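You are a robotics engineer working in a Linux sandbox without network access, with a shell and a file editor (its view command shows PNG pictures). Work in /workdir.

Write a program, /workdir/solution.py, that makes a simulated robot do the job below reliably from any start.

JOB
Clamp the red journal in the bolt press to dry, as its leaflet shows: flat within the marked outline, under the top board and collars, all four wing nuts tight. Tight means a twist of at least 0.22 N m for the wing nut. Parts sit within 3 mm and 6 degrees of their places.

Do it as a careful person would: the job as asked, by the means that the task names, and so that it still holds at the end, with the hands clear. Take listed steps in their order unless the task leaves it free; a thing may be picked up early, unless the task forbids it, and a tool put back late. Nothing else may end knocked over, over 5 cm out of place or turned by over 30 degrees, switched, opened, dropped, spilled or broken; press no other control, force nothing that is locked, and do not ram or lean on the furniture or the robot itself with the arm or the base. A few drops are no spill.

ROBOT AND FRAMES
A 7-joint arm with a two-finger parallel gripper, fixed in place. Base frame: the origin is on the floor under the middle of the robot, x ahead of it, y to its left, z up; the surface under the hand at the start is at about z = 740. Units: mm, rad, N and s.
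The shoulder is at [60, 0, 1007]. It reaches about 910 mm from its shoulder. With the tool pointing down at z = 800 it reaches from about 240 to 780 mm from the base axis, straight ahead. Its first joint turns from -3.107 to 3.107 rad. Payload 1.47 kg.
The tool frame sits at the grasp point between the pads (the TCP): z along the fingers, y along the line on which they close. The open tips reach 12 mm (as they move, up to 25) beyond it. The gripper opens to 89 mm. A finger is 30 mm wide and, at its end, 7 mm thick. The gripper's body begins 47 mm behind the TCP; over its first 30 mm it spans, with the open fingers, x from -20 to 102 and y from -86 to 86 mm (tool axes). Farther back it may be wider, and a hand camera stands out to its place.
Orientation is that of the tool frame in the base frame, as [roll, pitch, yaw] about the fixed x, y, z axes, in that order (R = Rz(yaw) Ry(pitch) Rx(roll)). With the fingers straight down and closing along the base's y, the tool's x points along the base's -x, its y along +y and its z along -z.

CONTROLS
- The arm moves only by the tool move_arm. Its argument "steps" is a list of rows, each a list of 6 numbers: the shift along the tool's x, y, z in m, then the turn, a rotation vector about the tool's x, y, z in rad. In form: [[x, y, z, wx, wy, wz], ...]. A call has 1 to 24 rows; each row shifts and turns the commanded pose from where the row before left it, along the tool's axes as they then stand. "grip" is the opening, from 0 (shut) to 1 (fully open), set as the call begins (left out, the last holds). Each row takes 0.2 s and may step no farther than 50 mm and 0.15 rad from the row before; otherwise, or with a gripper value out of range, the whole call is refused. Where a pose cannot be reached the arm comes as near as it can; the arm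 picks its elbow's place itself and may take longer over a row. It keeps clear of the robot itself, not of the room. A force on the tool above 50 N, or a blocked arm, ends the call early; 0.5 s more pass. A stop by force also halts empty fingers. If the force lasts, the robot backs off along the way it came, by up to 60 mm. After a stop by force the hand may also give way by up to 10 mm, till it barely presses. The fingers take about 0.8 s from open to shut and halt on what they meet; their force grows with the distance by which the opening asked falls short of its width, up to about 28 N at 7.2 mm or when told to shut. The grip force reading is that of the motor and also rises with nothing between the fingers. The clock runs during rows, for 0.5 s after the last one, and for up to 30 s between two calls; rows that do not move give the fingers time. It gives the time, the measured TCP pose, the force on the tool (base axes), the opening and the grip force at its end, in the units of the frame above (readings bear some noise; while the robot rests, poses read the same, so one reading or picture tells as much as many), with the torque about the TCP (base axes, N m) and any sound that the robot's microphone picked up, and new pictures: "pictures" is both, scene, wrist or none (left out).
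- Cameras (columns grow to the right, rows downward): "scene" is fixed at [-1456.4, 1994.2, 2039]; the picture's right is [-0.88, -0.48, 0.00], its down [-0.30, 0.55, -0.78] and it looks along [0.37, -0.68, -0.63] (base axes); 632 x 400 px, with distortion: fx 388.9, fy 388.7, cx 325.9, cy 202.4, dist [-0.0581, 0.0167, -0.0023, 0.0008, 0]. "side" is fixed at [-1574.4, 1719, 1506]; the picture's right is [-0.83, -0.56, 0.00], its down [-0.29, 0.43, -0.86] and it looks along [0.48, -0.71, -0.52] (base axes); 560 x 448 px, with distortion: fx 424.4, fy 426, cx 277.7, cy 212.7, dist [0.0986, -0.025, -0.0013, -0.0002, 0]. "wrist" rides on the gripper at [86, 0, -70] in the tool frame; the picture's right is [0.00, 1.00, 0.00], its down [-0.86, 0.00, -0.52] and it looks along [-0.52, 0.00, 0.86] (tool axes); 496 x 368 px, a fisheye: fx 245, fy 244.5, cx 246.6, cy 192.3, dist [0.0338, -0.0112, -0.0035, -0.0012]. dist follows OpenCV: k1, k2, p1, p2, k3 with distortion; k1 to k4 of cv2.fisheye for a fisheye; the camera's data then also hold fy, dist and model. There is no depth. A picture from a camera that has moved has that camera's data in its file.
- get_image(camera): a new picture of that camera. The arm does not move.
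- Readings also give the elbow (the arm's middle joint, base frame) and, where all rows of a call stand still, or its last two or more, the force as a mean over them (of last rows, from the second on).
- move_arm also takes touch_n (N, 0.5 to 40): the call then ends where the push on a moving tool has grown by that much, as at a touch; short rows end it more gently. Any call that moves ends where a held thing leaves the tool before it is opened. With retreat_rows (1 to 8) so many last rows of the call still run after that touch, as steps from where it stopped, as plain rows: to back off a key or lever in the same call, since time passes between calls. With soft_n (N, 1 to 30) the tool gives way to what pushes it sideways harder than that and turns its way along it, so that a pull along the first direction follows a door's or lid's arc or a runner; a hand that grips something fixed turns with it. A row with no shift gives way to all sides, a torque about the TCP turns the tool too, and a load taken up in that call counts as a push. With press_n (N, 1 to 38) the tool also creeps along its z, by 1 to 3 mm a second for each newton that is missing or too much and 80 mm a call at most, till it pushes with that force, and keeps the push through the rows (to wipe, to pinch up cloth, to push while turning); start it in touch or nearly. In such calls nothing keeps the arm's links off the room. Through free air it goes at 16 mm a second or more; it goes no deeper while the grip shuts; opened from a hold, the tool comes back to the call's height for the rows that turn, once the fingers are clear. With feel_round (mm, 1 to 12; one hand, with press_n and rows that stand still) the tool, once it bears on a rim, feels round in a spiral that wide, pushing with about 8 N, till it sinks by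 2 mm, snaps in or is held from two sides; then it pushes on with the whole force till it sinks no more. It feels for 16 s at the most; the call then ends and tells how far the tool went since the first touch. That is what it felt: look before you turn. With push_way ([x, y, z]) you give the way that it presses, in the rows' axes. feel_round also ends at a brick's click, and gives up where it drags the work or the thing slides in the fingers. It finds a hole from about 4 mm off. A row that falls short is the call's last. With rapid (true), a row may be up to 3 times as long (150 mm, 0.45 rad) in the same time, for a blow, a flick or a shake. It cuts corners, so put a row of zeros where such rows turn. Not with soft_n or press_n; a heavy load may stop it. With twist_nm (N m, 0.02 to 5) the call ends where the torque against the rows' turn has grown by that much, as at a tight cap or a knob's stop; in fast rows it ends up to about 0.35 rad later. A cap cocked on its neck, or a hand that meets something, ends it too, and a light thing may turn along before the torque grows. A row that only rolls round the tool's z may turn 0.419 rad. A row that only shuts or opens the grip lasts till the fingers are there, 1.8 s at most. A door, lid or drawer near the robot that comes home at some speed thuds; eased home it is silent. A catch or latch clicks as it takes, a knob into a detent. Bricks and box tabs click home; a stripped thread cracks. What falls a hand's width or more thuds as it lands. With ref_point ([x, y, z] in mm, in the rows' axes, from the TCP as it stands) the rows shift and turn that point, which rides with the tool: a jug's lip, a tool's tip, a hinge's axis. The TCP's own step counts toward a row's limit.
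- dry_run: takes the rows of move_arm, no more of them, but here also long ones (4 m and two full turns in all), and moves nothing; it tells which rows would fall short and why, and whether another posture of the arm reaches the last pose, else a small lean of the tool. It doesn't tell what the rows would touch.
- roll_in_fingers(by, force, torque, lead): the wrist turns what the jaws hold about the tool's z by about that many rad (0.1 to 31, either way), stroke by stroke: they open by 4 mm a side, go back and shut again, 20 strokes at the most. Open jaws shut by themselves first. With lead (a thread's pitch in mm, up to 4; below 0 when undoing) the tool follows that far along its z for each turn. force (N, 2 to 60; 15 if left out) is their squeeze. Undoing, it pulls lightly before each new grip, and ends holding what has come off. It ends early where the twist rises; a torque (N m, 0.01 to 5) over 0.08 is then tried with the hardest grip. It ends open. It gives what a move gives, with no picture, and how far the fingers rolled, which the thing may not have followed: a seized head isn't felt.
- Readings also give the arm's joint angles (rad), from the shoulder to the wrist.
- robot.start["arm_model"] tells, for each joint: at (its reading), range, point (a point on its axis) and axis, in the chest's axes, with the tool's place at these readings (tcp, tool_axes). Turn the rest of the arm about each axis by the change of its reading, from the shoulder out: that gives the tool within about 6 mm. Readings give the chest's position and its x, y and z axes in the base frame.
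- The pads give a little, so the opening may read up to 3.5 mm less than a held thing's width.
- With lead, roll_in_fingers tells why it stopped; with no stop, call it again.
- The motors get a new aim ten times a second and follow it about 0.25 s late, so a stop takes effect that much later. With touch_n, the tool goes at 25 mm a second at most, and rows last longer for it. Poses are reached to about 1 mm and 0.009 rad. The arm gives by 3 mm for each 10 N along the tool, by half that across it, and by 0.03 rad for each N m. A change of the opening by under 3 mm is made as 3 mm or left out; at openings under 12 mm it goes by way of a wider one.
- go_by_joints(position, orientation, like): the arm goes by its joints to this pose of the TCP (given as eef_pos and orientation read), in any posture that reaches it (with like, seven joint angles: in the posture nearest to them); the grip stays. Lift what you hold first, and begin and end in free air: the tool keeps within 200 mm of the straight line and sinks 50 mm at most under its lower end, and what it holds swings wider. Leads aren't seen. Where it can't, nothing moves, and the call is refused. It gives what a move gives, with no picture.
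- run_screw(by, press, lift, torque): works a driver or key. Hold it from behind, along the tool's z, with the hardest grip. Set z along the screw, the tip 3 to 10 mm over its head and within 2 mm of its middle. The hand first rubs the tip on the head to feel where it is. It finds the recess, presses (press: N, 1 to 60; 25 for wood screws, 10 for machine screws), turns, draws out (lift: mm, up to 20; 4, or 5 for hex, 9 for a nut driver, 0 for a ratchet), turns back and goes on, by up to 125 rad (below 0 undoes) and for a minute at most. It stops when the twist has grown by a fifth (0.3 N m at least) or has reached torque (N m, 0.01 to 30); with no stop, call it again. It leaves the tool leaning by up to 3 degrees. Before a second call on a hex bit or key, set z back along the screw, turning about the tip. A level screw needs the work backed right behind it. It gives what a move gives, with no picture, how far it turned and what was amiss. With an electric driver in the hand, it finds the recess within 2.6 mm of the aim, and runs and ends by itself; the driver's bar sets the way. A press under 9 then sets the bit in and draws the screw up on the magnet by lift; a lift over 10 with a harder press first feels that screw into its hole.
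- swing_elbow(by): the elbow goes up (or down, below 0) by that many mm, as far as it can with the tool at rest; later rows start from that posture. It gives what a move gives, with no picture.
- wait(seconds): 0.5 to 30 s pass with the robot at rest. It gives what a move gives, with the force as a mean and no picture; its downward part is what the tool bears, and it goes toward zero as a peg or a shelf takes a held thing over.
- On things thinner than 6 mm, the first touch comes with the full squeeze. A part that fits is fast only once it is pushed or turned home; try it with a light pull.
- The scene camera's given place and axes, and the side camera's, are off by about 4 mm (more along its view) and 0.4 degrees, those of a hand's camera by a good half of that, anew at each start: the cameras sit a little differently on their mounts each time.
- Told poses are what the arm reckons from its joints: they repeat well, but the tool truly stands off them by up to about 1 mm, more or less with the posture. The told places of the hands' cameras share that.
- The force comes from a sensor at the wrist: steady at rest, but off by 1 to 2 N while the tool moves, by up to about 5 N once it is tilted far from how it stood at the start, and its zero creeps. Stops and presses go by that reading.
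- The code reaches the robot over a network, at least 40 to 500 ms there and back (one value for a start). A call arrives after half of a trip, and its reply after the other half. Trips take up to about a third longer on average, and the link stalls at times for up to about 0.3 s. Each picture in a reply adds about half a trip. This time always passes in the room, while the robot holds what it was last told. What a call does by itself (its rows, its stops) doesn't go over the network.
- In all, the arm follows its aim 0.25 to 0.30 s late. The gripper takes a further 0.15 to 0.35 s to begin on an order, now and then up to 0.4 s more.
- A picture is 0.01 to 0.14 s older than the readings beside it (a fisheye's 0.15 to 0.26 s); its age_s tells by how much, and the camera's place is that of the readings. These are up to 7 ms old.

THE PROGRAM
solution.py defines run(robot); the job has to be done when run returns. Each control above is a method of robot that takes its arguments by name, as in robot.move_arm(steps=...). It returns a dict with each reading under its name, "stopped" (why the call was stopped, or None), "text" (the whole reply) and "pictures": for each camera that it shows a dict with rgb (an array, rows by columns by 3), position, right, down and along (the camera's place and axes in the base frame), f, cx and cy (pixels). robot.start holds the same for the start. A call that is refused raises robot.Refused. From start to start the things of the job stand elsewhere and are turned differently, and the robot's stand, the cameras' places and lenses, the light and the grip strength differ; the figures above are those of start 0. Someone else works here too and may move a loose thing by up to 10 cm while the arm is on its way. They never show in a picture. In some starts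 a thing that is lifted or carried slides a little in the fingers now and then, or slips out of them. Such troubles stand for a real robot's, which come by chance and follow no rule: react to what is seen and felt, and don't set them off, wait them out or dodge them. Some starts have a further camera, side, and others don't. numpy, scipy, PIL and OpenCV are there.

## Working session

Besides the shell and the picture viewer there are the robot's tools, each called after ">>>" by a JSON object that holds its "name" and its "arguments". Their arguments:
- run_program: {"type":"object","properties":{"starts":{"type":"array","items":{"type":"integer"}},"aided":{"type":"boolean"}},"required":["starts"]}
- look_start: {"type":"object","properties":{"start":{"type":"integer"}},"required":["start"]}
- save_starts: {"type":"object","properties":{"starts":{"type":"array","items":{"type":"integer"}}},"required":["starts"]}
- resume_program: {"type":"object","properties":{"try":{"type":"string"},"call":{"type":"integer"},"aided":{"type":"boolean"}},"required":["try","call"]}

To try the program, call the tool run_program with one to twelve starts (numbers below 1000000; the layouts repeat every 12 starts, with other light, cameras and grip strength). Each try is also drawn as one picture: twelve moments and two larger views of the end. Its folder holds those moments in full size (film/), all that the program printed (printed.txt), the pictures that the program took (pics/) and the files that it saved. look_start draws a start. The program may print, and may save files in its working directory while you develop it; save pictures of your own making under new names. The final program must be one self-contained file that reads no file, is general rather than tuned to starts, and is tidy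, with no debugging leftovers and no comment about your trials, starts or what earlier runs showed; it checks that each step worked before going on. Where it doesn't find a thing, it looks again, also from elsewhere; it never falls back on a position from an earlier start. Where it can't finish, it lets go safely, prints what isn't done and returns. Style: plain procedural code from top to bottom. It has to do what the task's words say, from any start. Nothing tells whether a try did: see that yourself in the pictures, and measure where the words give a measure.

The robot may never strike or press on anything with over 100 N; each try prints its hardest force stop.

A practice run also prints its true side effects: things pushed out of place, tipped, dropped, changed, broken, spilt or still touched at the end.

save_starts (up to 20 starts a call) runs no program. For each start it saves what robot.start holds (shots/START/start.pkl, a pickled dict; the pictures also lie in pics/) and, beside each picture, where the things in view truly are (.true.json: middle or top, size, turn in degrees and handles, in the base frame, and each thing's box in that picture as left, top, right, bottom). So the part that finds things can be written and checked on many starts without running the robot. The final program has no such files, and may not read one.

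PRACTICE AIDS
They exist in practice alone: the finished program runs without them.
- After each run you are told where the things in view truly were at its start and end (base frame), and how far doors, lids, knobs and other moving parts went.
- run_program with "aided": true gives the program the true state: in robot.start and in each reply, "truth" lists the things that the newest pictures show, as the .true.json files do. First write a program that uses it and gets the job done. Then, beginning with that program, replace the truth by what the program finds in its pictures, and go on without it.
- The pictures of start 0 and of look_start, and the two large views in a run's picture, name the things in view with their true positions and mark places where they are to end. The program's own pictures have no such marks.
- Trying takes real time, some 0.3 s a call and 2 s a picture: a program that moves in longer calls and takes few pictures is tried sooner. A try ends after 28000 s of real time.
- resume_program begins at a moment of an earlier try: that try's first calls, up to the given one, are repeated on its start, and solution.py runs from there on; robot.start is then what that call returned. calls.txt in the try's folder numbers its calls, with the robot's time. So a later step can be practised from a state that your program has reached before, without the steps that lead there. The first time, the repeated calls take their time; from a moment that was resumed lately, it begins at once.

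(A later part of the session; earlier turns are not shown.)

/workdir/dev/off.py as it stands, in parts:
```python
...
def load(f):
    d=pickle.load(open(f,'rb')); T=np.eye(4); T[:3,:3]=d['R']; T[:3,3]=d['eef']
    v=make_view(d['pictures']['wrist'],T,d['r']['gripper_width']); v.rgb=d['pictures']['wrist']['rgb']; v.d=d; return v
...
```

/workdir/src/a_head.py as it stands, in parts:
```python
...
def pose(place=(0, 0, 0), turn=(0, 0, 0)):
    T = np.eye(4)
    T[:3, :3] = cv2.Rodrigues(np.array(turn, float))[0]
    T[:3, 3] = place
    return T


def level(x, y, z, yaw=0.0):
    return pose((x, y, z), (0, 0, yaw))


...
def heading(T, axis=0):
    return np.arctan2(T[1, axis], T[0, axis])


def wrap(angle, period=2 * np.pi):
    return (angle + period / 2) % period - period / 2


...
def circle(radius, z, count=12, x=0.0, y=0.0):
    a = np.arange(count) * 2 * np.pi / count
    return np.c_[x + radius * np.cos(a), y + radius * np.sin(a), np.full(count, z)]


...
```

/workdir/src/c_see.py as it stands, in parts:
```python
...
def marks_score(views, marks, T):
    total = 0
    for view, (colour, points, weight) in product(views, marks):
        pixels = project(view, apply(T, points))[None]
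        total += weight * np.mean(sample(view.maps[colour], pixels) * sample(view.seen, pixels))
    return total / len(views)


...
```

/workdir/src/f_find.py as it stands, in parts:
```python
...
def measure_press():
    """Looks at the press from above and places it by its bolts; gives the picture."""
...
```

```bash
cd /workdir && cat src/g_hand.py src/h_job.py src/x_run.py; cat dev/mk.sh dev/tail.py dev/lg.sh
```

```text
# ---------------------------------------------------------------- picking up and putting down

def grasp(cost, point, floor, yaw, tilt, width, inset=15):
    """An option to close on a point, with the fingers' lowest corner just over the floor.

    The point lies inset from the pads' edge; in a tilted hand it lies as far into their corner as it can.
    """
    height, side = point[2] - floor, 1 if tilt >= 0 else -1
    if tilt:
        inset = height * np.tan(np.pi / 4 - abs(tilt))
    tool = tool_pose(point - height * UP - side * inset * toward(yaw), yaw, tilt)
    return cost, tool @ pose((15 * side, 0, -tip_length(width))), width


def pick_up(thing, plan, refit, hover):
    """Hovers over a thing, places it from there, and takes it; gives what the plan said of the grasp."""
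    for attempt in range(5):
        map_obstacles(without=thing)
        tool, joints, width, opening, *purpose = plan(thing)
        above = raised(tool, hover)
        if attempt and apart(above, S.tool) < 8 and np.linalg.norm(turn_between(above, S.tool)) < 0.15:
            break
        map_obstacles()
        open_to(opening)
        travel(above, joints)
        refit(thing, look())
    else:
        raise Setback(f"the {thing.kind} doesn't stay in one place")
    settle_at(raised(tool, 30))
    if feel_to(tool) and S.tool[2, 3] > tool[2, 3] + 2.5:
        raise Setback(f'the fingers met something on their way down to the {thing.kind}')
    settle_at(shifted(tool, max(0, S.tool[2, 3] - tool[2, 3] - 0.5) * UP))
    grip = inverse(tool) @ thing.pose
    grip[::2, 3] += (inverse(S.tool) @ tool)[::2, 3]
    if not width[0] <= shut() <= width[1]:
        raise Setback(f"the fingers didn't close on the {thing.kind}")
    corners = np.vstack(SHAPES[thing.kind])
    S.held = SimpleNamespace(kind=thing.kind, grip=grip, width=S.opening, opening=opening, origin=S.tool, joints=joints,
                             points=apply(grip, skin(*zip(corners.min(0), corners.max(0)))))
    S.loose = [other for other in S.loose if other is not thing]
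    map_obstacles()
    move_to(raised(S.tool, 45), step=12)
    return purpose


def refit_held(marks, steps):
    """Measures how the held thing sits in the fingers now."""
    view = look()
    guesses = [S.tool @ S.held.grip @ pose((0, 0, sunk)) for sunk in (0, -6, -12)]
    T, score = max((refine([view], marks, guess, steps) for guess in guesses), key=lambda fit: fit[1])
    if score < 0.25:
        raise Setback(f'the {S.held.kind} has shifted too far in the fingers')
    S.held.grip = inverse(S.tool) @ T


def let_go():
    open_to(S.held.opening)
    move_to(raised(S.tool, 45), step=20)


def set_down(tool, joints):
    """Lowers the held thing till it rests, lets go, and gives its pose."""
    travel(raised(tool, 50), joints)
    move_to(raised(tool, 14))
    if not feel_to(raised(tool, -6), step=1.5, force=3):
        raise Setback(f'nothing bears the {S.held.kind}')
    resting = S.tool @ S.held.grip
    let_go()
    return resting


def free_spots():
    """Places on the table, within easy reach, with room all round."""
    room = cv2.distanceTransform(np.uint8(S.heights < S.table + 1), cv2.DIST_L2, 3) * CELL
    return [(min(room[i, j], 110), np.array([MAP_X[i], MAP_Y[j], S.table]))
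            for i, j in product(range(0, len(MAP_X), 20), range(0, len(MAP_Y), 20))
            if room[i, j] > 55 and 420 < np.hypot(MAP_X[i], MAP_Y[j]) < 660]


def put_aside():
    """Puts the held part down in a free spot, the same way up as it was picked."""
    part = S.held.origin @ S.held.grip
    middle = part[:3, 3] * (1, 1, 0) + (apply(part, np.vstack(SHAPES[S.held.kind]))[:, 2].min()) * UP
    options = []
    for room, spot in free_spots():
        for turn in np.arange(-3, 3.1, 0.5):
            tool = level(*spot, azimuth(spot) + turn - heading(S.held.origin)) @ shifted(S.held.origin, -middle)
            options.append((np.linalg.norm(spot - middle) / 250 - room / 60 + 0.3 * abs(turn), tool))
    kind = S.held.kind
    S.loose.append(SimpleNamespace(kind=kind, pose=set_down(*choose(options, [round(S.opening), S.held.opening])), floor=S.table))


def stand_up():
    """Swings a part that lay on its side upright, and stands it on the top board or the table."""
    kind, grip = S.held.kind, S.held.grip
    places = [(abs(x) / 50 + abs(turn), apply(S.press, (x, side * 42, BOARD_TOP)), heading(S.press) - side * np.pi / 2 + turn)
              for side in (1, -1) for x in (0, -30, 30) for turn in (0, -0.35, 0.35)]
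    taken = [middle_of(part) for part in S.loose]
    places = [place for place in places if all(np.linalg.norm(place[1] - other) > 60 for other in taken)]
    places += [(4 - room / 60, spot, azimuth(spot) + turn) for room, spot in free_spots() for turn in (-1, 1)]
    options = []
    for (cost, spot, yaw), lean in product(places, (0.05, 0.18, 0.3)):
        tool = tool_pose((0, 0, 0), yaw, np.pi / 2 - lean)
        foot = spot + RADII[kind] * np.sin(lean) * UP
        options.append((cost + 3 * lean, shifted(tool, foot - (tool @ grip)[:3, 3]), spot[2]))
    tool, joints, floor = choose(options, [round(S.opening), S.held.opening])
    resting = set_down(tool, joints)
    S.loose.append(SimpleNamespace(kind=kind, pose=level(*resting[:2, 3], floor, heading(resting)), floor=floor))


def plan_part(part):
    """The best grasp on a collar or nut: one fit to mount it, else to stand it up, else to fetch it nearer."""
    T, floor, nut = part.pose, part.floor + 2, part.kind == 'nut'
    span = heading(T)
    if is_upright(T) and nut:
        best = [grasp(0, apply(T, (0, 0, 19)), part.floor + PINCH_HEIGHT, span + flip, 0, 4) for flip in (0, np.pi)]
        holds = [(span, 9, 17), (span + np.pi / 2, 17, 41)]
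    elif is_upright(T):
        yaws = azimuth(T[:3, 3]) + np.arange(-7, 8) * np.pi / 8
        best = [grasp(0, apply(T, (0, 0, 9)), floor, yaw, 0, 24) for yaw in yaws]
        holds = [(yaw, 9, 24) for yaw in yaws[4:11]]
    else:
        along, width, inset = (17, 41, 10) if nut else (6, 24, 4)
        best = [grasp(0, apply(T, (0, 0, along)), floor, heading(T, 2), 0, width, inset)]
        holds = [(heading(T, 2), along, width), (span, 10 if nut else 6, 22 if nut else 12)]
    others = [grasp(abs(tilt) + 2 * abs(skew), apply(T, (0, 0, along)), floor, yaw + flip + skew, tilt, width)
              for (yaw, along, width), flip, tilt, skew in product(holds, (0, np.pi), (0, 0.3, 0.55, 0.8, 1.0), (0, -0.2, 0.2))]
    for purpose, options in (('mount' if is_upright(T) else 'stand up', best), ('fetch', others)):
        for gap in (16, 8):
            for width in sorted({option[2] for option in options}, reverse=True):
                try:
                    opening = max(width + gap, 22)
                    tool, joints, _ = choose([option for option in options if option[2] == width], [width, opening], HOVER)
                except Setback:
                    continue
                widths = (width - 2, width + 3) if purpose == 'mount' else (width - 11, width + 5)
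                return tool, joints, widths, opening, purpose
    raise Setback(f'no clear way to grasp the {part.kind}')


def refit_part(part, view):
    T, overlap = fit_part(view, part.kind, [*middle_of(part)[:2], part.floor])
    if overlap < 0.55:
        raise Setback(f"the {part.kind} isn't where it was")
    part.pose = T


def take_part(kind):
    """Ends with a collar or nut held upright in an upright hand."""
    part = min(loose(kind), key=lambda part: apart(part.pose, S.press) + 150 * S.random.random() * (S.setbacks > 1))
    for _ in range(5):
        purpose, = pick_up(part, plan_part, refit_part, HOVER)
        if purpose == 'mount':
            return
        stand_up() if purpose == 'stand up' else put_aside()
        part = S.loose[-1]
    raise Setback(f"the {kind} won't stand upright")


# ---------------------------------------------------------------- the journal

def plan_journal(journal):
    edge = apply(journal.pose, (0, 0, JOURNAL[1]))
    options = [grasp(0, edge, edge[2] - 20, heading(journal.pose) + flip, 0, 24) for flip in (0, np.pi)]
    return *choose(options, [50], 70)[:2], (20, 27), 50


def refit_journal(journal, view):
    T, score = locate(view, EDGE_MARKS, journal.pose, 30, 0.3)
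    if score < 0.7:
        raise Setback("the journal isn't where it was")
    journal.pose = S.rest = T


def lay_journal():
    """Sets the journal's spine on the far line of the outline, and lets its front edge down on a finger."""
    pick_up(loose('journal')[0], plan_journal, refit_journal, 70)
    options = []
    for side, flip, slope in product((0, np.pi), (0, np.pi), (0.66, 0.78, 0.56)):
        near = S.press @ level(0, 0, 0, side)
        leaning = near @ pose((0, -JOURNAL[1] / 2 - 1, 0), (slope - np.pi / 2, 0, 0)) @ level(0, -JOURNAL[2] / 2, 0, flip)
        tool = leaning @ inverse(S.held.grip)
        fingertip = apply(tool, (0, -32 * np.sign(tool[2, 1]), tip_length(50)))
        low = shifted(tool, apply(near, (0, JOURNAL[1] / 2 - 8, 3)) - fingertip)
        options.append((4 * abs(slope - 0.66), low, leaning, near[:3, 1]))
    low, joints, leaning, outward = choose(options, [50], 70)
    tool = leaning @ inverse(S.held.grip)
    travel(raised(tool, 70), joints)
    if feel_to(raised(tool, 14)) or not feel_to(raised(tool, -8), step=1.5, force=3):
        raise Setback("the journal didn't meet the base where it should")
    open_to(50)
    S.journal_in = True
    feel_to(low, step=3, force=8)
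    move_to(shifted(S.tool, 32 * outward), step=3)
    move_to(raised(S.tool, 60))
    map_obstacles()


def push_journal(spot, normal, proud):
    """Pushes one side of the journal back to its line with the edges of the shut fingers."""
    end = apply(S.press, spot + (FINGER[0][0] - 0.2) * normal + (14 + tip_length(0)) * UP)
    way = S.press[:3, :3] @ normal
    yaw = np.arctan2(way[1], way[0])
    S.journal_in = False
    map_obstacles()
    start, joints = choose([(0, tool_pose(end + (proud + 5) * way, yaw + turn)) for turn in (0, np.pi)], [0], 70)
    S.journal_in = True
    map_obstacles()
    travel(raised(start, 70), joints)
    move_to(raised(start, 24))
    if not feel_to(start):
        feel_to(shifted(start, -(proud + 5) * way), step=1.5, force=6)
        move_to(shifted(S.tool, 4 * way))
    move_to(raised(S.tool, 70))


def square_journal():
    """Nudges the journal till it lies evenly within the outline."""
    open_to(0)
    half_x, half_y = JOURNAL[0] / 2, JOURNAL[1] / 2
    sides = [(np.array([x, side * half_y, 0]), np.array([0, side, 0])) for side in (1, -1) for x in (-42, 42)]
    sides += [(np.array([side * half_x, 0, 0]), np.array([side, 0, 0])) for side in (1, -1)]
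    for _ in range(12):
        journal, score = locate(measure_press(), COVER_MARKS, S.press, 50, 0.6)
        if score < 1.3:
            raise Setback("the journal doesn't lie flat on the base")
        off = inverse(S.press) @ journal
        corners = box(JOURNAL)
        if np.abs(apply(off, corners) - corners).max() < 1.2:
            return
        proud = [(apply(off, spot) - spot) @ normal for spot, normal in sides]
        worst = int(np.argmax(proud))
        spot, normal = sides[worst]
        if worst < 4 and proud[worst ^ 1] > 0.6 * proud[worst]:
            spot = spot * (0, 1, 0)
        push_journal(spot, normal, proud[worst] + 15 * abs(off[1, 0]))
    raise Setback("the journal won't stay within the outline")


# ---------------------------------------------------------------- board and collars

def slip_over_bolts(tool, depth):
    """Lowers the held thing from over the bolts' tips, where tool has it, by depth; tells whether it went on."""
    settle_at(raised(tool, 7))
    feel_to(raised(S.tool, -7 - depth - 3), step=2)
    for _ in range(2):
        if tool[2, 3] - S.tool[2, 3] < depth - 2:
            send([STILL] * 3, press_n=8, feel_round=4, push_way=(-S.tool[2, :3]).tolist())
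    return tool[2, 3] - S.tool[2, 3] > 0.6 * depth


def plan_board(board):
    middle = apply(board.pose, (0, 0, BOARD[2] + 20))
    options = [grasp(2 * abs(tilt), middle, middle[2] - 16, heading(board.pose) + flip, tilt, 20)
               for flip in (0, np.pi) for tilt in (0, 0.2, 0.4, 0.6, -0.2)]
    return *choose(options, [20, 44], 90)[:2], (16, 23), 44


def refit_board(board, view):
    rough, score = scan([view], BOARD_MARKS, board.pose, 30, 0.3)
    board.pose, holes = locate(view, HOLE_MARKS, rough, 6, 0.05)
    if score < 2 or holes < 0.2:
        raise Setback("the top board isn't where it was")


def put_board_on():
    pick_up(loose('board')[0], plan_board, refit_board, 90)
    places = [S.press @ level(0, 0, BOLT_LENGTH, flip) for flip in (0, np.pi)]
    tool, joints, place = choose([(0, place @ inverse(S.held.grip), place) for place in places], [20, 44], 30)
    travel(raised(tool, 30), joints)
    for _ in range(2):
        refit_held(HOLE_MARKS, (1, 1, 2, 0, 0, 0.01))
        if slip_over_bolts(place @ inverse(S.held.grip), BOLT_LENGTH - JOURNAL[2]):
            S.board_on = True
            let_go()
            map_obstacles()
            return
        move_to(raised(tool, 30))
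    raise Setback("the top board didn't go over the bolts")


def bolt_tip(bolt):
    return apply(S.press, BOLTS[bolt] + BOLT_LENGTH * UP)


def aim_at_bolt(bolt, yaws, openings):
    """Brings the held part over a bolt and places that bolt anew; gives the tool's pose with the part on its tip."""
    def over(yaw):
        tool = tool_pose((0, 0, 0), yaw)
        return shifted(tool, bolt_tip(bolt) - (tool @ S.held.grip)[:3, 3])

    tool, joints = choose([(0, over(yaw)) for yaw in yaws], openings, 40)
    travel(raised(tool, 40), joints)
    refit_bolt(bolt, look())
    return over(heading(tool))


def refit_bolt(bolt, view):
    press, overlap = fit_solids(view, 'grey', bolt_solids([bolt]), S.press, 0)
    if overlap < 0.45 or apart(press, S.press) > 8:
        raise Setback("the bolt isn't where it was")
    S.press = press


def put_collar_on(bolt):
    take_part('collar')
    yaws = azimuth(bolt_tip(bolt)) + np.arange(-2, 2.1, 0.5)
    for _ in range(2):
        if slip_over_bolts(aim_at_bolt(bolt, yaws, [24, 40]), BOLT_LENGTH - BOARD_TOP):
            S.collars.add(bolt)
            let_go()
            map_obstacles()
            return
        move_to(raised(S.tool, 30))
    raise Setback("the collar didn't go over its bolt")


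# ---------------------------------------------------------------- wing nuts

def roll(angle, step, **options):
    count = int(abs(angle) / step) + 1
    return send([[0, 0, 0, 0, 0, angle / count]] * count, **options)


def stroke_start(bolt):
    """The yaw from which a half turn clockwise is best made."""
    tip = bolt_tip(bolt)
    over = tip + (tip_length(50) + 2) * UP

    def room(start):
        return min(clearance(apply(tool_pose(over, start - turn), hand_points(52))) for turn in np.linspace(0, np.pi, 9))

    return max(azimuth(tip) + np.pi / 2 + np.array([0, 0.5, -0.5]), key=lambda start: min(room(start), 1))


def start_nut(bolt):
    """Sets a nut on its bolt and turns it till the thread holds it."""
    take_part('nut')
    start = stroke_start(bolt)
    for _ in range(3):
        tool = aim_at_bolt(bolt, [start], [4])
        if slip_over_bolts(tool, NUT_SINKS):
            axis = apply(inverse(S.tool), bolt_tip(bolt))
            roll(np.pi, 0.145, press_n=5, ref_point=[axis[0], axis[1], 0])
            seated = S.tool
            if feel_to(raised(seated, 5), step=1):
                foot = (seated @ S.held.grip)[2, 3]
                S.nuts[bolt] = SimpleNamespace(yaw=heading(seated), height=foot - S.press[2, 3], start=start)
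                open_to(52)
                map_obstacles()
                return
        move_to(raised(S.tool, 30))
    raise Setback("the nut didn't take the thread")


def turn_nut(bolt, twist, step):
    """One stroke of at most half a turn or so; gives the angle, and whether the twist stopped it."""
    nut = S.nuts[bolt]
    yaw = nut.start + wrap(nut.yaw - nut.start + 1, np.pi) - 1
    tool = tool_pose(apply(S.press, BOLTS[bolt] + (nut.height + PINCH_HEIGHT + tip_length(4)) * UP), yaw)
    open_to(52)
    if apart(tool, S.tool) > 5:
        if S.tool[2, 3] < tool[2, 3] + 30:
            move_to(raised(S.tool, 45))
        travel(raised(tool, 45), choose([(0, tool)], [52], 45)[1])
        feel_to(tool)
    else:
        roll(0.5 - (yaw - heading(S.tool) + 0.5) % (2 * np.pi), 0.41)
    settle_at(tool)
    if not 2 < shut() < 8:
        raise Setback("the fingers didn't close on the nut's wings")
    before = S.tool
    stopped = roll(yaw - nut.start + np.pi, step, twist_nm=twist)
    turned = (heading(before) - heading(S.tool) + 1) % (2 * np.pi) - 1
    nut.yaw, nut.height = heading(S.tool), nut.height - PITCH * turned / (2 * np.pi)
    if turned > 2.5:
        S.press = shifted(S.press, 0.7 * ((before + S.tool)[:3, 3] / 2 - bolt_tip(bolt)) * (1, 1, 0))
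    return turned, bool(stopped)


def run_nut_down(bolt):
    for _ in range(24):
        if turn_nut(bolt, 0.1, 0.2)[1]:
            return
    raise Setback("the nut doesn't come down on its collar")


def tighten_nuts():
    for bolt in range(4):
        while not turn_nut(bolt, 0.35, 0.04)[1]:
            pass
    open_to(52)
    move_to(raised(S.tool, 120))


# ---------------------------------------------------------------- the job

def recover():
    """Puts down what is held and finds everything anew."""
    if S.held:
        move_to(raised(S.tool, 30))
        set_down(S.held.origin, S.held.joints)
    else:
        open_to(min(S.opening + 12, 89) if S.reply['gripper_force'] > 10 else S.opening)
        move_to(raised(S.tool, 40))
    take_stock()
    if S.calibrated:
        measure_press()


def persist(step, *arguments):
    """Does a step, and begins it anew after a setback."""
    for S.setbacks in range(6):
        try:
            if S.setbacks:
                recover()
            return step(*arguments)
        except Setback as setback:
            print(f'Setback: {setback}.')
    raise Setback('too many setbacks')


def begin(robot):
    vars(S).clear()
    vars(S).update(robot=robot, held=None, camera_fix=np.eye(4), calibrated=False, surveys=0, setbacks=0, press=np.eye(4),
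                   journal_in=False, board_on=False, collars=set(), nuts={}, random=np.random.default_rng(0))
    note(robot.start)
    learn_arm(robot.start)
    S.lens = apply(inverse(S.tool), robot.start['pictures']['wrist']['position'])
    S.table = TABLE
    S.heights = np.full((len(MAP_X), len(MAP_Y)), S.table + 115, np.float32)


def run(robot):
    begin(robot)
    persist(take_stock)
    persist(measure_bench)
    persist(lay_journal)
    persist(square_journal)
    persist(put_board_on)
    persist(take_stock)
    persist(measure_press)
    for bolt in range(4):
        persist(put_collar_on, bolt)
    for bolt in range(4):
        persist(start_nut, bolt)
        persist(run_nut_down, bolt)
    persist(tighten_nuts)
#!/bin/bash
# mk.sh [final | extra tail]
cd /workdir
cat src/[a-x]_*.py > solution.py
if [ "$1" != final ]; then cat dev/tail.py $1 >> solution.py; fi
python3 -c "import ast;ast.parse(open('/workdir/solution.py').read())"


# ======== development logging (not part of the final program)
import pickle as _pk, traceback as _tb, time as _time, sys as _sys
np.set_printoptions(precision=2, suppress=True, linewidth=200)
_log = None
_n = [0]
def LOG(*a):
    global _log
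    if _log is None: _log = open('log.txt', 'w')
    print(*a, file=_log, flush=True)
def _fmt(x):
    if isinstance(x, np.ndarray) and x.shape == (4, 4): return f'<{x[0,3]:.1f} {x[1,3]:.1f} {x[2,3]:.1f} y{np.degrees(heading(x)):.1f} z{x[2,2]:.2f}>'
    if isinstance(x, (tuple, list)): return '(' + ', '.join(_fmt(e) for e in x[:8]) + ')'
    if isinstance(x, (float, np.floating)): return f'{x:.2f}'
    if isinstance(x, SimpleNamespace): return f'{x.kind}{_fmt(x.pose)}' if hasattr(x, 'pose') else 'ns'
    return str(x)[:70] if not callable(x) else x.__name__
class _Robot:
    def __init__(s, r): s.r = r; s.start = r.start; s.Refused = r.Refused
    def __getattr__(s, name):
        def call(**k):
            _n[0] += 1
            try: r = getattr(s.r, name)(**k)
            except s.r.Refused as e: LOG('REFUSED', name, e); raise
            f = _sys._getframe(1); st = []
            while f and f.f_code.co_name != 'persist' and len(st) < 12:
                if f.f_code.co_name not in ('w', 'send', '<listcomp>', 'run'): st.append(f.f_code.co_name)
                f = f.f_back
            o = {a: b for a, b in k.items() if a not in ('steps', 'position', 'orientation', 'like', 'push_way', 'ref_point', 'pictures')}
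            extra = [l for l in r['text'].split('\n') if not any(l.startswith(p) for p in ('time_s', 'eef_pos', 'orientation', 'contact_force', 'torque', 'gripper_', 'joint', 'elbow', 'chest', 'stopped', 'mean force', 'pic', 'wrist'))]
            LOG(f"  #{_n[0]} {r['time_s']} {'<'.join(st[:3])} n{len(k.get('steps', []))} {_fmt([f'{a}={_fmt(b)}' for a, b in o.items()]) if o else ''} {r['eef_pos']} y{np.degrees(r['orientation'][2]):.1f} F{r['contact_force']} Tz{r['torque'][2]} w{r['gripper_width']}/{r['gripper_force']:.0f}", ('q' + str(np.array(r['joint angles']))) if name != 'move_arm' or 'twist_nm' in k else '', (r['stopped'] or '')[:75], *extra)
            return r
        return call
def _trace(name, show_args=False):
    fn = globals()[name]
    def w(*a, **k):
        t = _time.process_time()
        try: r = fn(*a, **k)
        except Setback as e: LOG(f'{name} SETBACK {e}'); raise
        LOG(f'{name}', _fmt([x for x in a if not isinstance(x, (list, SimpleNamespace)) or hasattr(x, 'pose')]) if show_args else '', '->', _fmt(r), f'cpu{_time.process_time() - t:.1f}')
        return r
    w.__name__ = name; globals()[name] = w
for _f in ('calibrate', 'find_parts', 'locate', 'plan_part', 'plan_board', 'plan_journal', 'slip_over_bolts', 'turn_nut', 'find'): _trace(_f)
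for _f in ('fit_part', 'push_journal', 'persist'): _trace(_f, True)
_fs = fit_solids
def fit_solids(view, colour, solids, guess, turn_step):
    r = _fs(view, colour, solids, guess, turn_step)
    if _sys._getframe(1).f_code.co_name in ('refit_bolt', 'measure_press'): LOG('bolts', _fmt(guess), '->', _fmt(r))
    return r
_rh = refit_held
def refit_held(*a):
    g = S.held.grip; _rh(*a); d = inverse(g) @ S.held.grip; LOG('held moved', d[:3, 3], np.degrees(turn_between(np.eye(4), d)))
_look = look
def look():
    v = _look(); f = _sys._getframe(1)
    while f.f_code.co_name in ('look_from', 'look_down_on', '<listcomp>'): f = f.f_back
    name = f'v{_n[0]:04d}_{f.f_code.co_name}'
    _pk.dump(dict(pictures={'wrist': S.reply['pictures']['wrist']}, eef=S.tool[:3, 3], R=S.tool[:3, :3], r={'gripper_width': S.opening}, truth=S.reply.get('truth'),
                  fix=S.camera_fix, press=S.press, table=S.table, held=S.held, collars=set(S.collars), board_on=S.board_on), open(name + '.pkl', 'wb'))
    if S.reply.get('truth'):
        LOG('truth', ' | '.join(f"{t['name'].split()[-1]} {t['centre']} {t['yaw']:.0f} t{t['tilt']}" for t in S.reply['truth'] if 'centre' in t and t['name'] in ('bolt press', 'red journal', 'top board', 'wing nut', 'black collar') and np.hypot(t['centre'][0] - S.tool[0, 3], t['centre'][1] - S.tool[1, 3]) < 110))
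    return v
_run = run
def run(robot):
    try: _run(_Robot(robot))
    except Exception: LOG(_tb.format_exc()); print(_tb.format_exc()[-600:])
    LOG('END', S.reply['time_s'])
#!/bin/bash
# lg.sh run from to  (call numbers)
awk -v a=$2 -v b=$3 '/^  #/{n=substr($1,2)+0} n>=a&&n<=b' /workdir/runs/$1/log.txt | grep -v -E '^fit_part|^truth $|look_from|<travel' | sed -E 's/stopped in row ([0-9]+): the force on the tool changed.*/TOUCH\1/; s/<(take_part|pick_up) / /; s/ cpu[0-9.]+//' | cut -c1-${4:-190}
```

```bash
cd /workdir && ls runs | tail -30 && ls runs/012_start3 | head -80 | tr '\n' ' ' && cat dev/t10.py dev/off.py dev/trk.py
```

```text
002_start0
003_start0
004_start5
005_start0
006_start0
007_start0
007_start1
007_start10
007_start11
007_start2
007_start3
007_start4
007_start5
007_start6
007_start7
007_start8
007_start9
008_start2
009_start0
010_start0
011_start0
012_start1
012_start3
013_start3
014_start3
015_start3
calls.txt film film.png log.txt pics printed.txt solution.py v0003_survey.pkl v0005_survey.pkl v0007_survey.pkl v0010_survey.pkl v0013_survey.pkl v0015_survey.pkl v0018_measure_bench.pkl v0022_measure_bench.pkl v0026_measure_bench.pkl v0030_measure_bench.pkl v0042_pick_up.pkl v0064_measure_press.pkl v0072_measure_press.pkl v0080_measure_press.pkl v0091_measure_press.pkl v0099_measure_press.pkl v0103_pick_up.pkl v0114_refit_held.pkl v0126_survey.pkl v0129_survey.pkl v0132_survey.pkl v0134_survey.pkl v0136_survey.pkl v0138_survey.pkl v0140_measure_press.pkl v0144_pick_up.pkl v0164_pick_up.pkl v0175_aim_at_bolt.pkl v0186_pick_up.pkl v0197_aim_at_bolt.pkl v0209_pick_up.pkl v0219_aim_at_bolt.pkl v0232_pick_up.pkl v0239_aim_at_bolt.pkl v0252_pick_up.pkl v0273_pick_up.pkl v0278_pick_up.pkl v0288_aim_at_bolt.pkl v0376_pick_up.pkl v0398_pick_up.pkl v0401_pick_up.pkl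 v0413_survey.pkl v0415_survey.pkl v0417_survey.pkl v0420_survey.pkl v0422_survey.pkl v0424_survey.pkl v0427_measure_press.pkl v0431_pick_up.pkl v0434_pick_up.pkl v0446_survey.pkl v0448_survey.pkl v0450_survey.pkl v0452_survey.pkl v0455_survey.pkl v0457_survey.pkl v0460_measure_press.pkl v0465_pick_up.pkl v0477_survey.pkl v0480_survey.pkl v0482_survey.pkl v0485_survey.pkl v0488_survey.pkl v0490_survey.pkl v0492_measure_press.pkl v0496_pick_up.pkl v0509_survey.pkl v0511_survey.pkl v0513_survey.pkl v0516_survey.pkl v0518_survey.pkl v0520_survey.pkl v0522_measure_press.pkl exec(open('/workdir/dev/off.py').read())
fs=sys.argv[2:]
maps([load(f) for f in fs],sys.argv[1].split(','),'/tmp/a.png')
import pickle,glob,time,sys
for f in sorted(glob.glob('/workdir/src/[a-w]_*.py')): exec(compile(open(f).read(),f,'exec'))
np.set_printoptions(precision=2,suppress=True,linewidth=170)
S.camera_fix=np.eye(4); S.table=740.
def load(f):
    d=pickle.load(open(f,'rb')); T=np.eye(4); T[:3,:3]=d['R']; T[:3,3]=d['eef']
    v=make_view(d['pictures']['wrist'],T,d['r']['gripper_width']); v.rgb=d['pictures']['wrist']['rgb']; v.d=d; return v
def tr(s,name): return [t for t in pickle.load(open(f'/workdir/runs/007_start{s}/truth.pk','rb')) if t['name']==name]
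def err(T,t,period=180): return np.r_[T[:2,3]-t['centre'][:2],wrap(np.degrees(heading(T))-t['yaw'],period)]
def maps(vs,names,out='/workdir/dev/v.png'):
    rows=[]
    for v in vs:
        im=v.rgb[...,::-1].copy(); c,_=cv2.findContours(np.uint8(v.seen),cv2.RETR_LIST,cv2.CHAIN_APPROX_NONE); cv2.drawContours(im,c,-1,(0,255,0),1)
        rows.append(np.hstack([im]+[cv2.cvtColor(np.uint8(255*v.maps[n]),cv2.COLOR_GRAY2BGR) for n in names]))
    cv2.imwrite(out,np.vstack(rows))
import pickle,glob,sys
R,name=sys.argv[1],sys.argv[2]
for f in sorted(glob.glob(f'/workdir/runs/{R}/v*.pkl')):
    t=pickle.load(open(f,'rb')).get('truth') or []
    x=[(tuple(int(c) for c in o['centre']),o['tilt']) for o in t if name in o['name'] and 'centre' in o]
    if x: print(f.split('/')[-1][:16],*x)
```

View /workdir/start0/pics/000_wrist.png

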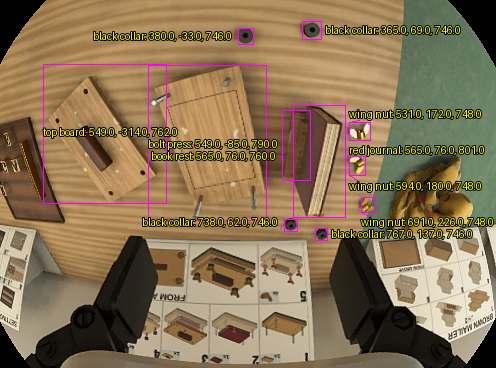

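```bash
cd /workdir && ls runs/012_start1 | grep -E 'measure_press|aim' | tr '\n' ' '; ls runs/011_start0 | grep -E 'measure_press|aim' | tr '\n' ' '; L=$(ls runs/012_start1/*measure_press.pkl | tail -1); python3 dev/t10.py grey,brass,black $L runs/012_start3/v0427_measure_press.pkl runs/012_start3/v0140_measure_press.pkl
```

```text
v0063_measure_press.pkl v0074_measure_press.pkl v0085_measure_press.pkl v0096_measure_press.pkl v0107_measure_press.pkl v0148_measure_press.pkl v0164_aim_at_bolt.pkl v0185_aim_at_bolt.pkl v0209_aim_at_bolt.pkl v0250_aim_at_bolt.pkl v0313_measure_press.pkl v0348_aim_at_bolt.pkl v0492_measure_press.pkl v0527_aim_at_bolt.pkl v0627_measure_press.pkl v0640_aim_at_bolt.pkl v0790_measure_press.pkl v0809_measure_press.pkl v0829_measure_press.pkl v0848_measure_press.pkl v0866_measure_press.pkl v0062_measure_press.pkl v0070_measure_press.pkl v0114_measure_press.pkl v0130_measure_press.pkl v0145_aim_at_bolt.pkl v0201_measure_press.pkl v0236_measure_press.pkl v0270_aim_at_bolt.pkl v0293_aim_at_bolt.pkl v0320_measure_press.pkl v0340_measure_press.pkl v0359_measure_press.pkl v0379_measure_press.pkl v0399_measure_press.pkl 
```

View /tmp/a.png

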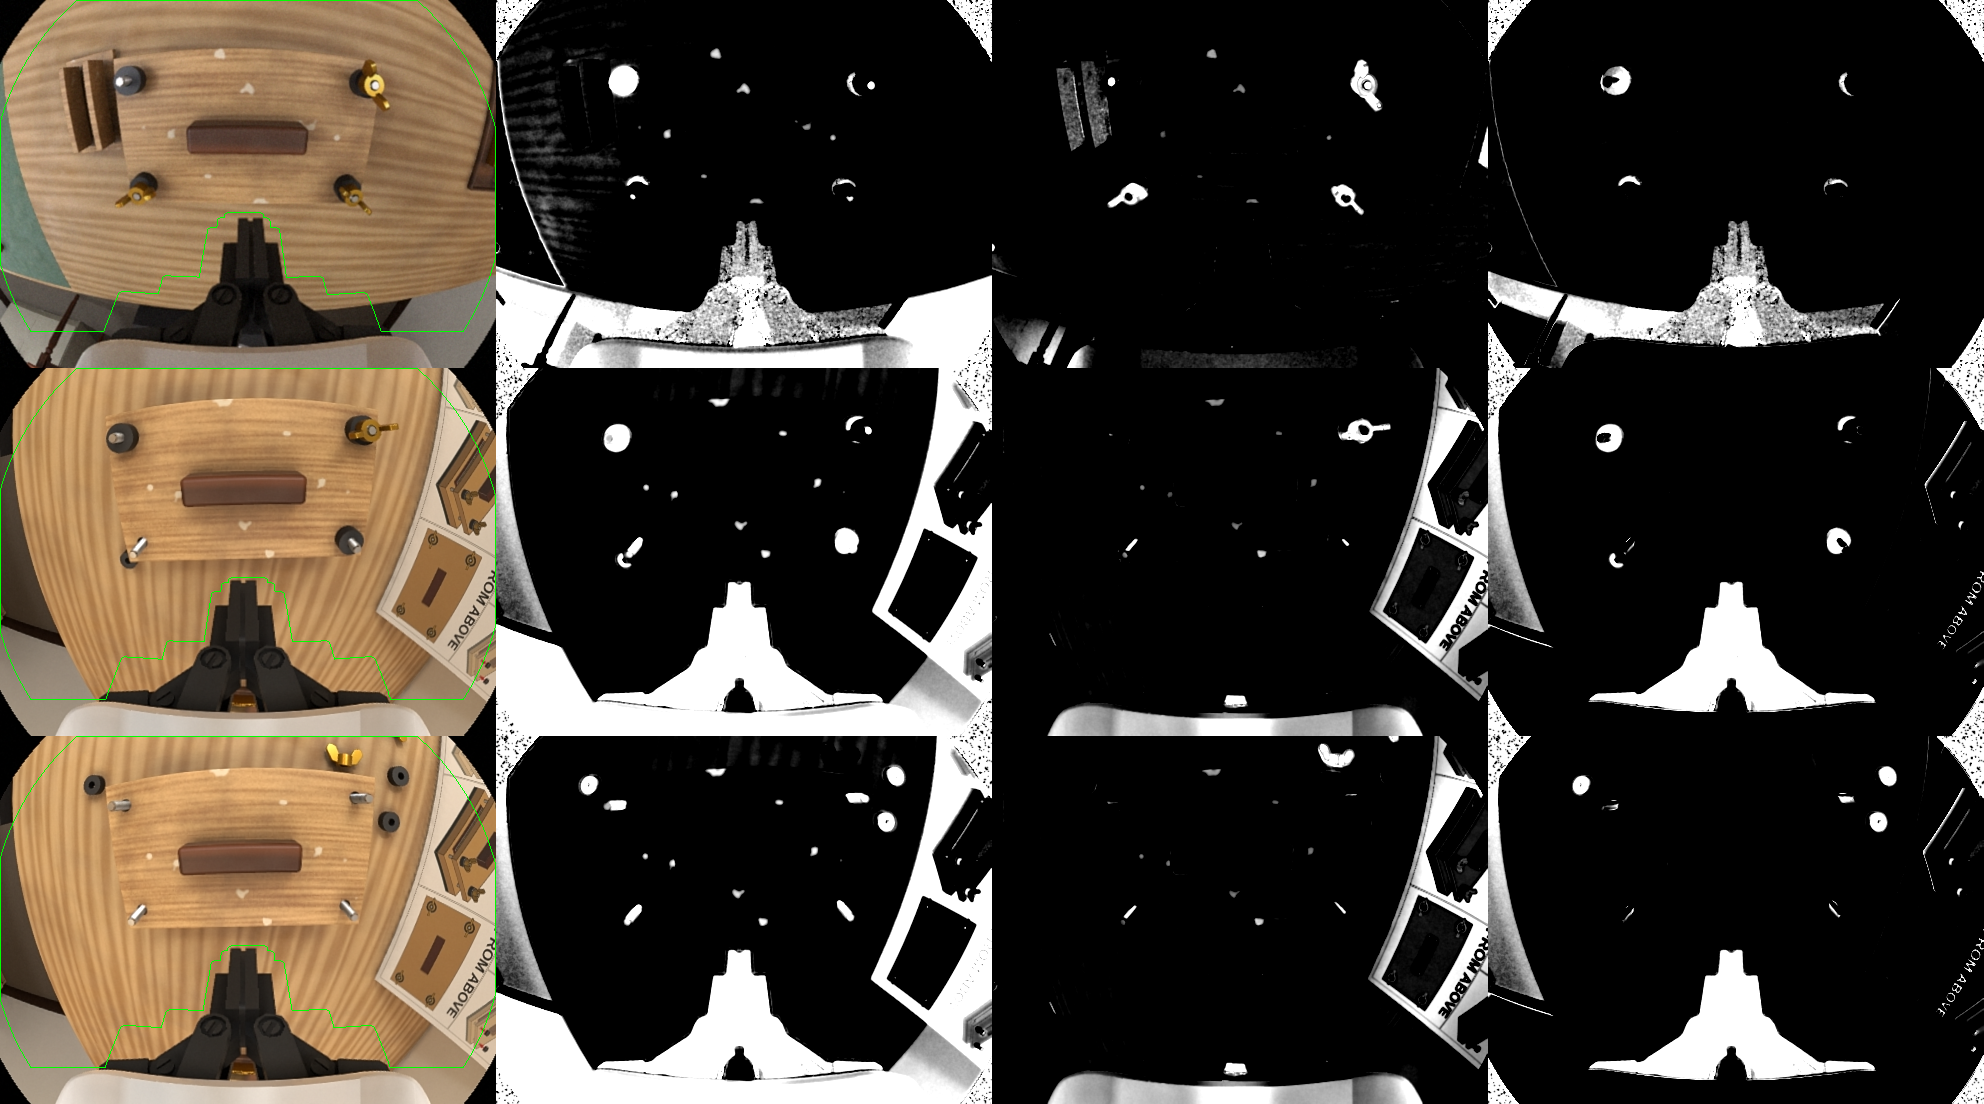

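```bash
cd /workdir && cat > dev/t20.py <<'EOF'
exec(open('/workdir/dev/off.py').read())
import glob
for f in sorted(glob.glob('/workdir/runs/01[12]_start*/v*measure_press.pkl')):
    v=load(f); d=v.d
    if not d['board_on']: continue
    S.camera_fix=d['fix']
    tp=[t for t in d['truth'] if t['name']=='bolt press'][0]
    yaw=np.radians(tp['yaw']); yaw+=np.pi*(abs(wrap(yaw-heading(d['press'])))>1.5)
    P=level(*tp['centre'][:2],774,yaw)
    out=[]
    for b in range(4):
        foot=P@pose(BOLTS[b])
        near=lambda n:[t['centre'][2] for t in d['truth'] if t['name']==n and np.hypot(*(np.array(t['centre'][:2])-foot[:2,3]))<8]
        c=marks_score([v],[('black',circle(8.5,52,16),1)],foot)
        g=[marks_score([v],[('gold',circle(6.3,h+12.5,16),1)],foot) for h in (52,59)]
        out.append(f"c{near('black collar')} n{near('wing nut')} {c:.2f} {g[0]:.2f} {g[1]:.2f}")
    print(f[14:31],' | '.join(out))
EOF
python3 dev/t20.py; grep -h 'twist_nm' runs/012_start1/log.txt | cut -c1-170 | sed -n 1,16p; grep -h 'twist_nm' runs/01[345]_start3/log.txt | cut -c1-150 | tail -8
```

```text
011_start0/v0114_ c[] n[] 0.17 0.00 0.00 | c[] n[] 0.02 0.00 0.00 | c[] n[] 0.06 0.00 0.00 | c[] n[] 0.02 0.00 0.00
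011_start0/v0130_ c[] n[] 0.17 0.00 0.00 | c[] n[] 0.02 0.00 0.00 | c[] n[] 0.07 0.00 0.00 | c[] n[] 0.02 0.00 0.00
011_start0/v0201_ c[820.0] n[] 0.92 0.00 0.00 | c[] n[] 0.04 0.00 0.00 | c[] n[] 0.06 0.00 0.00 | c[] n[] 0.03 0.00 0.00
011_start0/v0236_ c[820.0] n[] 0.91 0.00 0.00 | c[] n[] 0.04 0.00 0.00 | c[] n[] 0.06 0.00 0.00 | c[] n[] 0.01 0.00 0.00
011_start0/v0320_ c[820.0] n[] 0.91 0.00 0.00 | c[820.0] n[] 0.88 0.00 0.00 | c[820.0] n[] 0.85 0.00 0.00 | c[] n[] 0.02 0.00 0.00
011_start0/v0340_ c[820.0] n[] 0.92 0.00 0.00 | c[820.0] n[] 0.87 0.00 0.00 | c[820.0] n[] 0.87 0.00 0.00 | c[] n[] 0.02 0.00 0.00
011_start0/v0359_ c[820.0] n[] 0.91 0.00 0.00 | c[820.0] n[] 0.87 0.00 0.00 | c[820.0] n[] 0.85 0.00 0.00 | c[] n[] 0.01 0.00 0.00
011_start0/v0379_ c[820.0] n[] 0.90 0.00 0.00 | c[820.0] n[] 0.87 0.00 0.00 | c[820.0] n[] 0.85 0.00 0.00 | c[] n[] 0.02 0.00 0.00
011_start0/v0399_ c[820.0] n[] 0.90 0.00 0.00 | c[820.0] n[] 0.87 0.00 0.00 | c[820.0] n[] 0.87 0.00 0.00 | c[] n[] 0.02 0.00 0.00
  #360 576.1 roll<turn_nut<run_nut_down n16 (twist_nm=0.10) [647.1, -120.0, 870.2] y-101.9 F[-4.3, 2.6, 1.0] Tz0.01 w3.9/26 q[ 0.2   0.59 -0.5   1.59  0.32  1.05  1.38] 
  #367 589.8 roll<turn_nut<run_nut_down n16 (twist_nm=0.10) [646.9, -120.4, 870.3] y-101.9 F[-0.1, 3.1, 0.3] Tz-0.02 w3.9/26 q[ 0.19  0.58 -0.5   1.6   0.31  1.05  1.38] 
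  #373 602.2 roll<turn_nut<run_nut_down n16 (twist_nm=0.10) [646.8, -120.4, 869.6] y-101.7 F[0.4, 3.1, 0.3] Tz0.02 w3.9/26 q[ 0.19  0.58 -0.49  1.59  0.31  1.04  1.38] 
  #380 614.3 roll<turn_nut<run_nut_down n16 (twist_nm=0.10) [647.0, -120.2, 869.0] y-101.5 F[-0.1, 2.7, 0.4] Tz0.0 w3.9/26 q[ 0.18  0.58 -0.49  1.6   0.3   1.04  1.38] 
  #387 627.0 roll<turn_nut<run_nut_down n16 (twist_nm=0.10) [646.9, -120.5, 869.1] y-101.8 F[1.2, 0.3, 0.6] Tz0.01 w3.9/26 q[ 0.19  0.58 -0.49  1.6   0.3   1.04  1.39] 
  #394 641.1 roll<turn_nut<run_nut_down n16 (twist_nm=0.10) [646.8, -120.0, 867.7] y-101.6 F[0.7, 2.8, 0.5] Tz0.02 w3.9/25 q[ 0.19  0.58 -0.49  1.6   0.31  1.04  1.38] 
  #401 655.6 roll<turn_nut<run_nut_down n16 (twist_nm=0.10) [646.8, -120.3, 867.1] y-101.6 F[0.6, 0.0, 0.5] Tz0.01 w3.9/26 q[ 0.19  0.58 -0.49  1.6   0.31  1.04  1.38] 
  #406 666.8 roll<turn_nut<run_nut_down n16 (twist_nm=0.10) [646.7, -121.0, 867.0] y-101.9 F[1.5, -2.3, 0.5] Tz0.03 w3.9/27 q[ 0.19  0.58 -0.5   1.6   0.31  1.04  1.38] 
  #413 680.0 roll<turn_nut<run_nut_down n16 (twist_nm=0.10) [646.6, -120.5, 865.8] y-101.6 F[0.7, 0.1, 0.9] Tz-0.03 w3.9/26 q[ 0.19  0.58 -0.49  1.61  0.31  1.03  1.38] 
  #420 693.1 roll<turn_nut<run_nut_down n16 (twist_nm=0.10) [646.6, -120.7, 865.7] y-101.5 F[0.4, 0.7, 0.6] Tz-0.01 w3.9/26 q[ 0.19  0.58 -0.5   1.61  0.31  1.03  1.38] 
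  #427 706.4 roll<turn_nut<run_nut_down n16 (twist_nm=0.10) [646.8, -120.5, 864.6] y-101.7 F[-0.8, 3.0, 0.2] Tz0.07 w3.9/26 q[ 0.19  0.59 -0.49  1.61  0.31  1.03  1.38] 
  #434 717.3 roll<turn_nut<run_nut_down n16 (twist_nm=0.10) [646.1, -120.8, 864.1] y29.7 F[0.8, 0.3, 0.7] Tz-0.06 w3.9/26 q[-0.15  0.53 -0.06  1.61  0.04  1.   -0.74] sto
  #542 889.6 roll<turn_nut<run_nut_down n16 (twist_nm=0.10) [547.0, 66.3, 870.6] y-82.1 F[-1.0, 1.2, 0.9] Tz0.02 w3.9/26 q[ 0.27  0.19 -0.14  2.1   0.04  0.85  1.54] 
  #549 903.6 roll<turn_nut<run_nut_down n16 (twist_nm=0.10) [547.0, 65.8, 869.0] y-82.6 F[-2.1, -0.5, 0.6] Tz0.02 w3.9/26 q[ 0.26  0.19 -0.13  2.1   0.03  0.85  1.55] 
  #554 914.8 roll<turn_nut<run_nut_down n16 (twist_nm=0.10) [546.9, 65.7, 869.4] y-82.8 F[1.4, 0.2, 0.7] Tz0.0 w3.9/26 q[ 0.24  0.19 -0.11  2.1   0.03  0.85  1.56] 
  #561 928.3 roll<turn_nut<run_nut_down n16 (twist_nm=0.10) [547.0, 64.4, 868.1] y-82.4 F[2.1, -2.2, 0.4] Tz0.02 w3.9/26 q[ 0.24  0.19 -0.11  2.1   0.02  0.84  1.55] Traceback (most recent call last):
  File "/workdir/dev/t20.py", line 7, in <module>
    tp=[t for t in d['truth'] if t['name']=='bolt press'][0]
       ~~~~~~~~~~~~~~~~~~~~~~~~~~~~~~~~~~~~~~~~~~~~~~~~~~^^^
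IndexError: list index out of range
grep: runs/01[345]_start3/log.txt: No such file or directory
```

```bash
cd /workdir && sed -i "s|    tp=\[t for t in d\['truth'\] if t\['name'\]=='bolt press'\]\[0\]|    tp=[t for t in d['truth'] if t['name']=='bolt press'] or [tp]; tp=tp[0]|" dev/t20.py && python3 dev/t20.py | grep 012_; cat runs/015_start3/printed.txt | cut -c1-170 | tail -22; cat solution.py | head -40
```

```text
012_start1/v0148_ c[] n[] 0.00 0.00 0.00 | c[] n[] 0.00 0.00 0.00 | c[] n[] 0.00 0.00 0.00 | c[] n[] 0.00 0.00 0.00
012_start1/v0313_ c[820.0] n[] 0.82 0.00 0.00 | c[820.0] n[] 0.83 0.00 0.00 | c[820.0] n[] 0.56 0.00 0.00 | c[820.0] n[] 0.65 0.00 0.01
012_start1/v0492_ c[820.0] n[837.0] 0.06 0.73 0.40 | c[822.0] n[] 0.85 0.00 0.00 | c[820.0] n[] 0.60 0.00 0.00 | c[822.0] n[] 0.70 0.00 0.01
012_start1/v0627_ c[820.0] n[837.0] 0.10 0.73 0.39 | c[821.0] n[838.0] 0.07 0.91 0.42 | c[820.0] n[] 0.60 0.00 0.00 | c[821.0] n[] 0.66 0.00 0.01
012_start1/v0790_ c[820.0] n[837.0] 0.08 0.69 0.38 | c[821.0] n[838.0] 0.00 0.88 0.40 | c[820.0] n[837.0] 0.00 0.68 0.36 | c[821.0] n[] 0.69 0.00 0.00
012_start1/v0809_ c[820.0] n[837.0] 0.06 0.77 0.43 | c[821.0] n[838.0] 0.00 0.86 0.40 | c[820.0] n[837.0] 0.00 0.67 0.37 | c[821.0] n[] 0.68 0.00 0.01
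012_start1/v0829_ c[820.0] n[837.0] 0.04 0.81 0.43 | c[821.0] n[838.0] 0.01 0.87 0.40 | c[820.0] n[837.0] 0.00 0.66 0.36 | c[821.0] n[] 0.68 0.00 0.01
012_start1/v0848_ c[820.0] n[837.0] 0.14 0.71 0.44 | c[821.0] n[838.0] 0.03 0.87 0.42 | c[820.0] n[837.0] 0.00 0.70 0.35 | c[821.0] n[] 0.66 0.00 0.01
012_start1/v0866_ c[820.0] n[837.0] 0.08 0.77 0.42 | c[821.0] n[838.0] 0.00 0.86 0.41 | c[820.0] n[837.0] 0.00 0.65 0.35 | c[821.0] n[] 0.71 0.00 0.03
012_start3/v0140_ c[] n[] 0.11 0.00 0.00 | c[] n[] 0.04 0.00 0.00 | c[] n[] 0.08 0.00 0.00 | c[] n[] 0.08 0.00 0.00
012_start3/v0427_ c[820.0] n[837.0] 0.17 0.91 0.38 | c[] n[] 0.05 0.00 0.01 | c[820.0] n[] 0.87 0.00 0.00 | c[823.0] n[] 0.85 0.00 0.00
012_start3/v0460_ c[820.0] n[837.0] 0.16 0.85 0.39 | c[] n[] 0.06 0.00 0.01 | c[820.0] n[] 0.86 0.00 0.00 | c[823.0] n[] 0.83 0.00 0.00
012_start3/v0492_ c[820.0] n[837.0] 0.16 0.84 0.38 | c[] n[] 0.06 0.00 0.00 | c[820.0] n[] 0.85 0.00 0.00 | c[823.0] n[] 0.85 0.00 0.00
012_start3/v0522_ c[820.0] n[837.0] 0.18 0.88 0.40 | c[] n[] 0.04 0.00 0.01 | c[820.0] n[] 0.87 0.00 0.00 | c[823.0] n[] 0.86 0.00 0.00
012_start3/v0586_ c[820.0] n[837.0] 0.20 0.82 0.39 | c[] n[] 0.07 0.00 0.00 | c[820.0] n[] 0.86 0.00 0.00 | c[823.0] n[] 0.87 0.00 0.00
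0.14:-0.04/w4.2 0.28:-0.04/w4.2 0.42:-0.05/w4.2 0.48:-0.04/w4.2 0.54:-0.03/w4.2 0.60:-0.03/w4.2 0.65:-0.02/w4.2 0.72:-0.04/w4.2 0.78:-0.03/w4.2 0.84:-0.04/w4.2 0.89:-0.04
[([539.0, -161.0, 790.0], -172.0), ([693.0, 8.0, 748.0], -21.0), ([626.0, -101.0, 836.0], 94.0), ([575.0, 168.0, 748.0], -113.0), ([731.0, 123.0, 748.0], 144.0), ([863.0,
import numpy as np
def run(robot):
    y0=robot.start['orientation'][2]
    out=[]
    for i in range(46):
        r=robot.move_arm(steps=[[0,0,0,0,0,0.06 if i>2 else 0.14]]+[[0]*6]*2)
        ex=[l for l in r['text'].split('\n') if 'heard' in l]
        out.append(f"{y0-r['orientation'][2]:.2f}:{-r['torque'][2]:.2f}/w{r['gripper_width']}{ex or ''}{r['stopped'] or ''}")
        if ex: break
    print(' '.join(out))
    r=robot.move_arm(steps=[[0]*6],grip=0.6,pictures='wrist')
    print([(t['centre'],t['yaw']) for t in r['truth'] if 'nut' in t['name'] or 'press' in t['name']], np.degrees(r['orientation'][2]))
```

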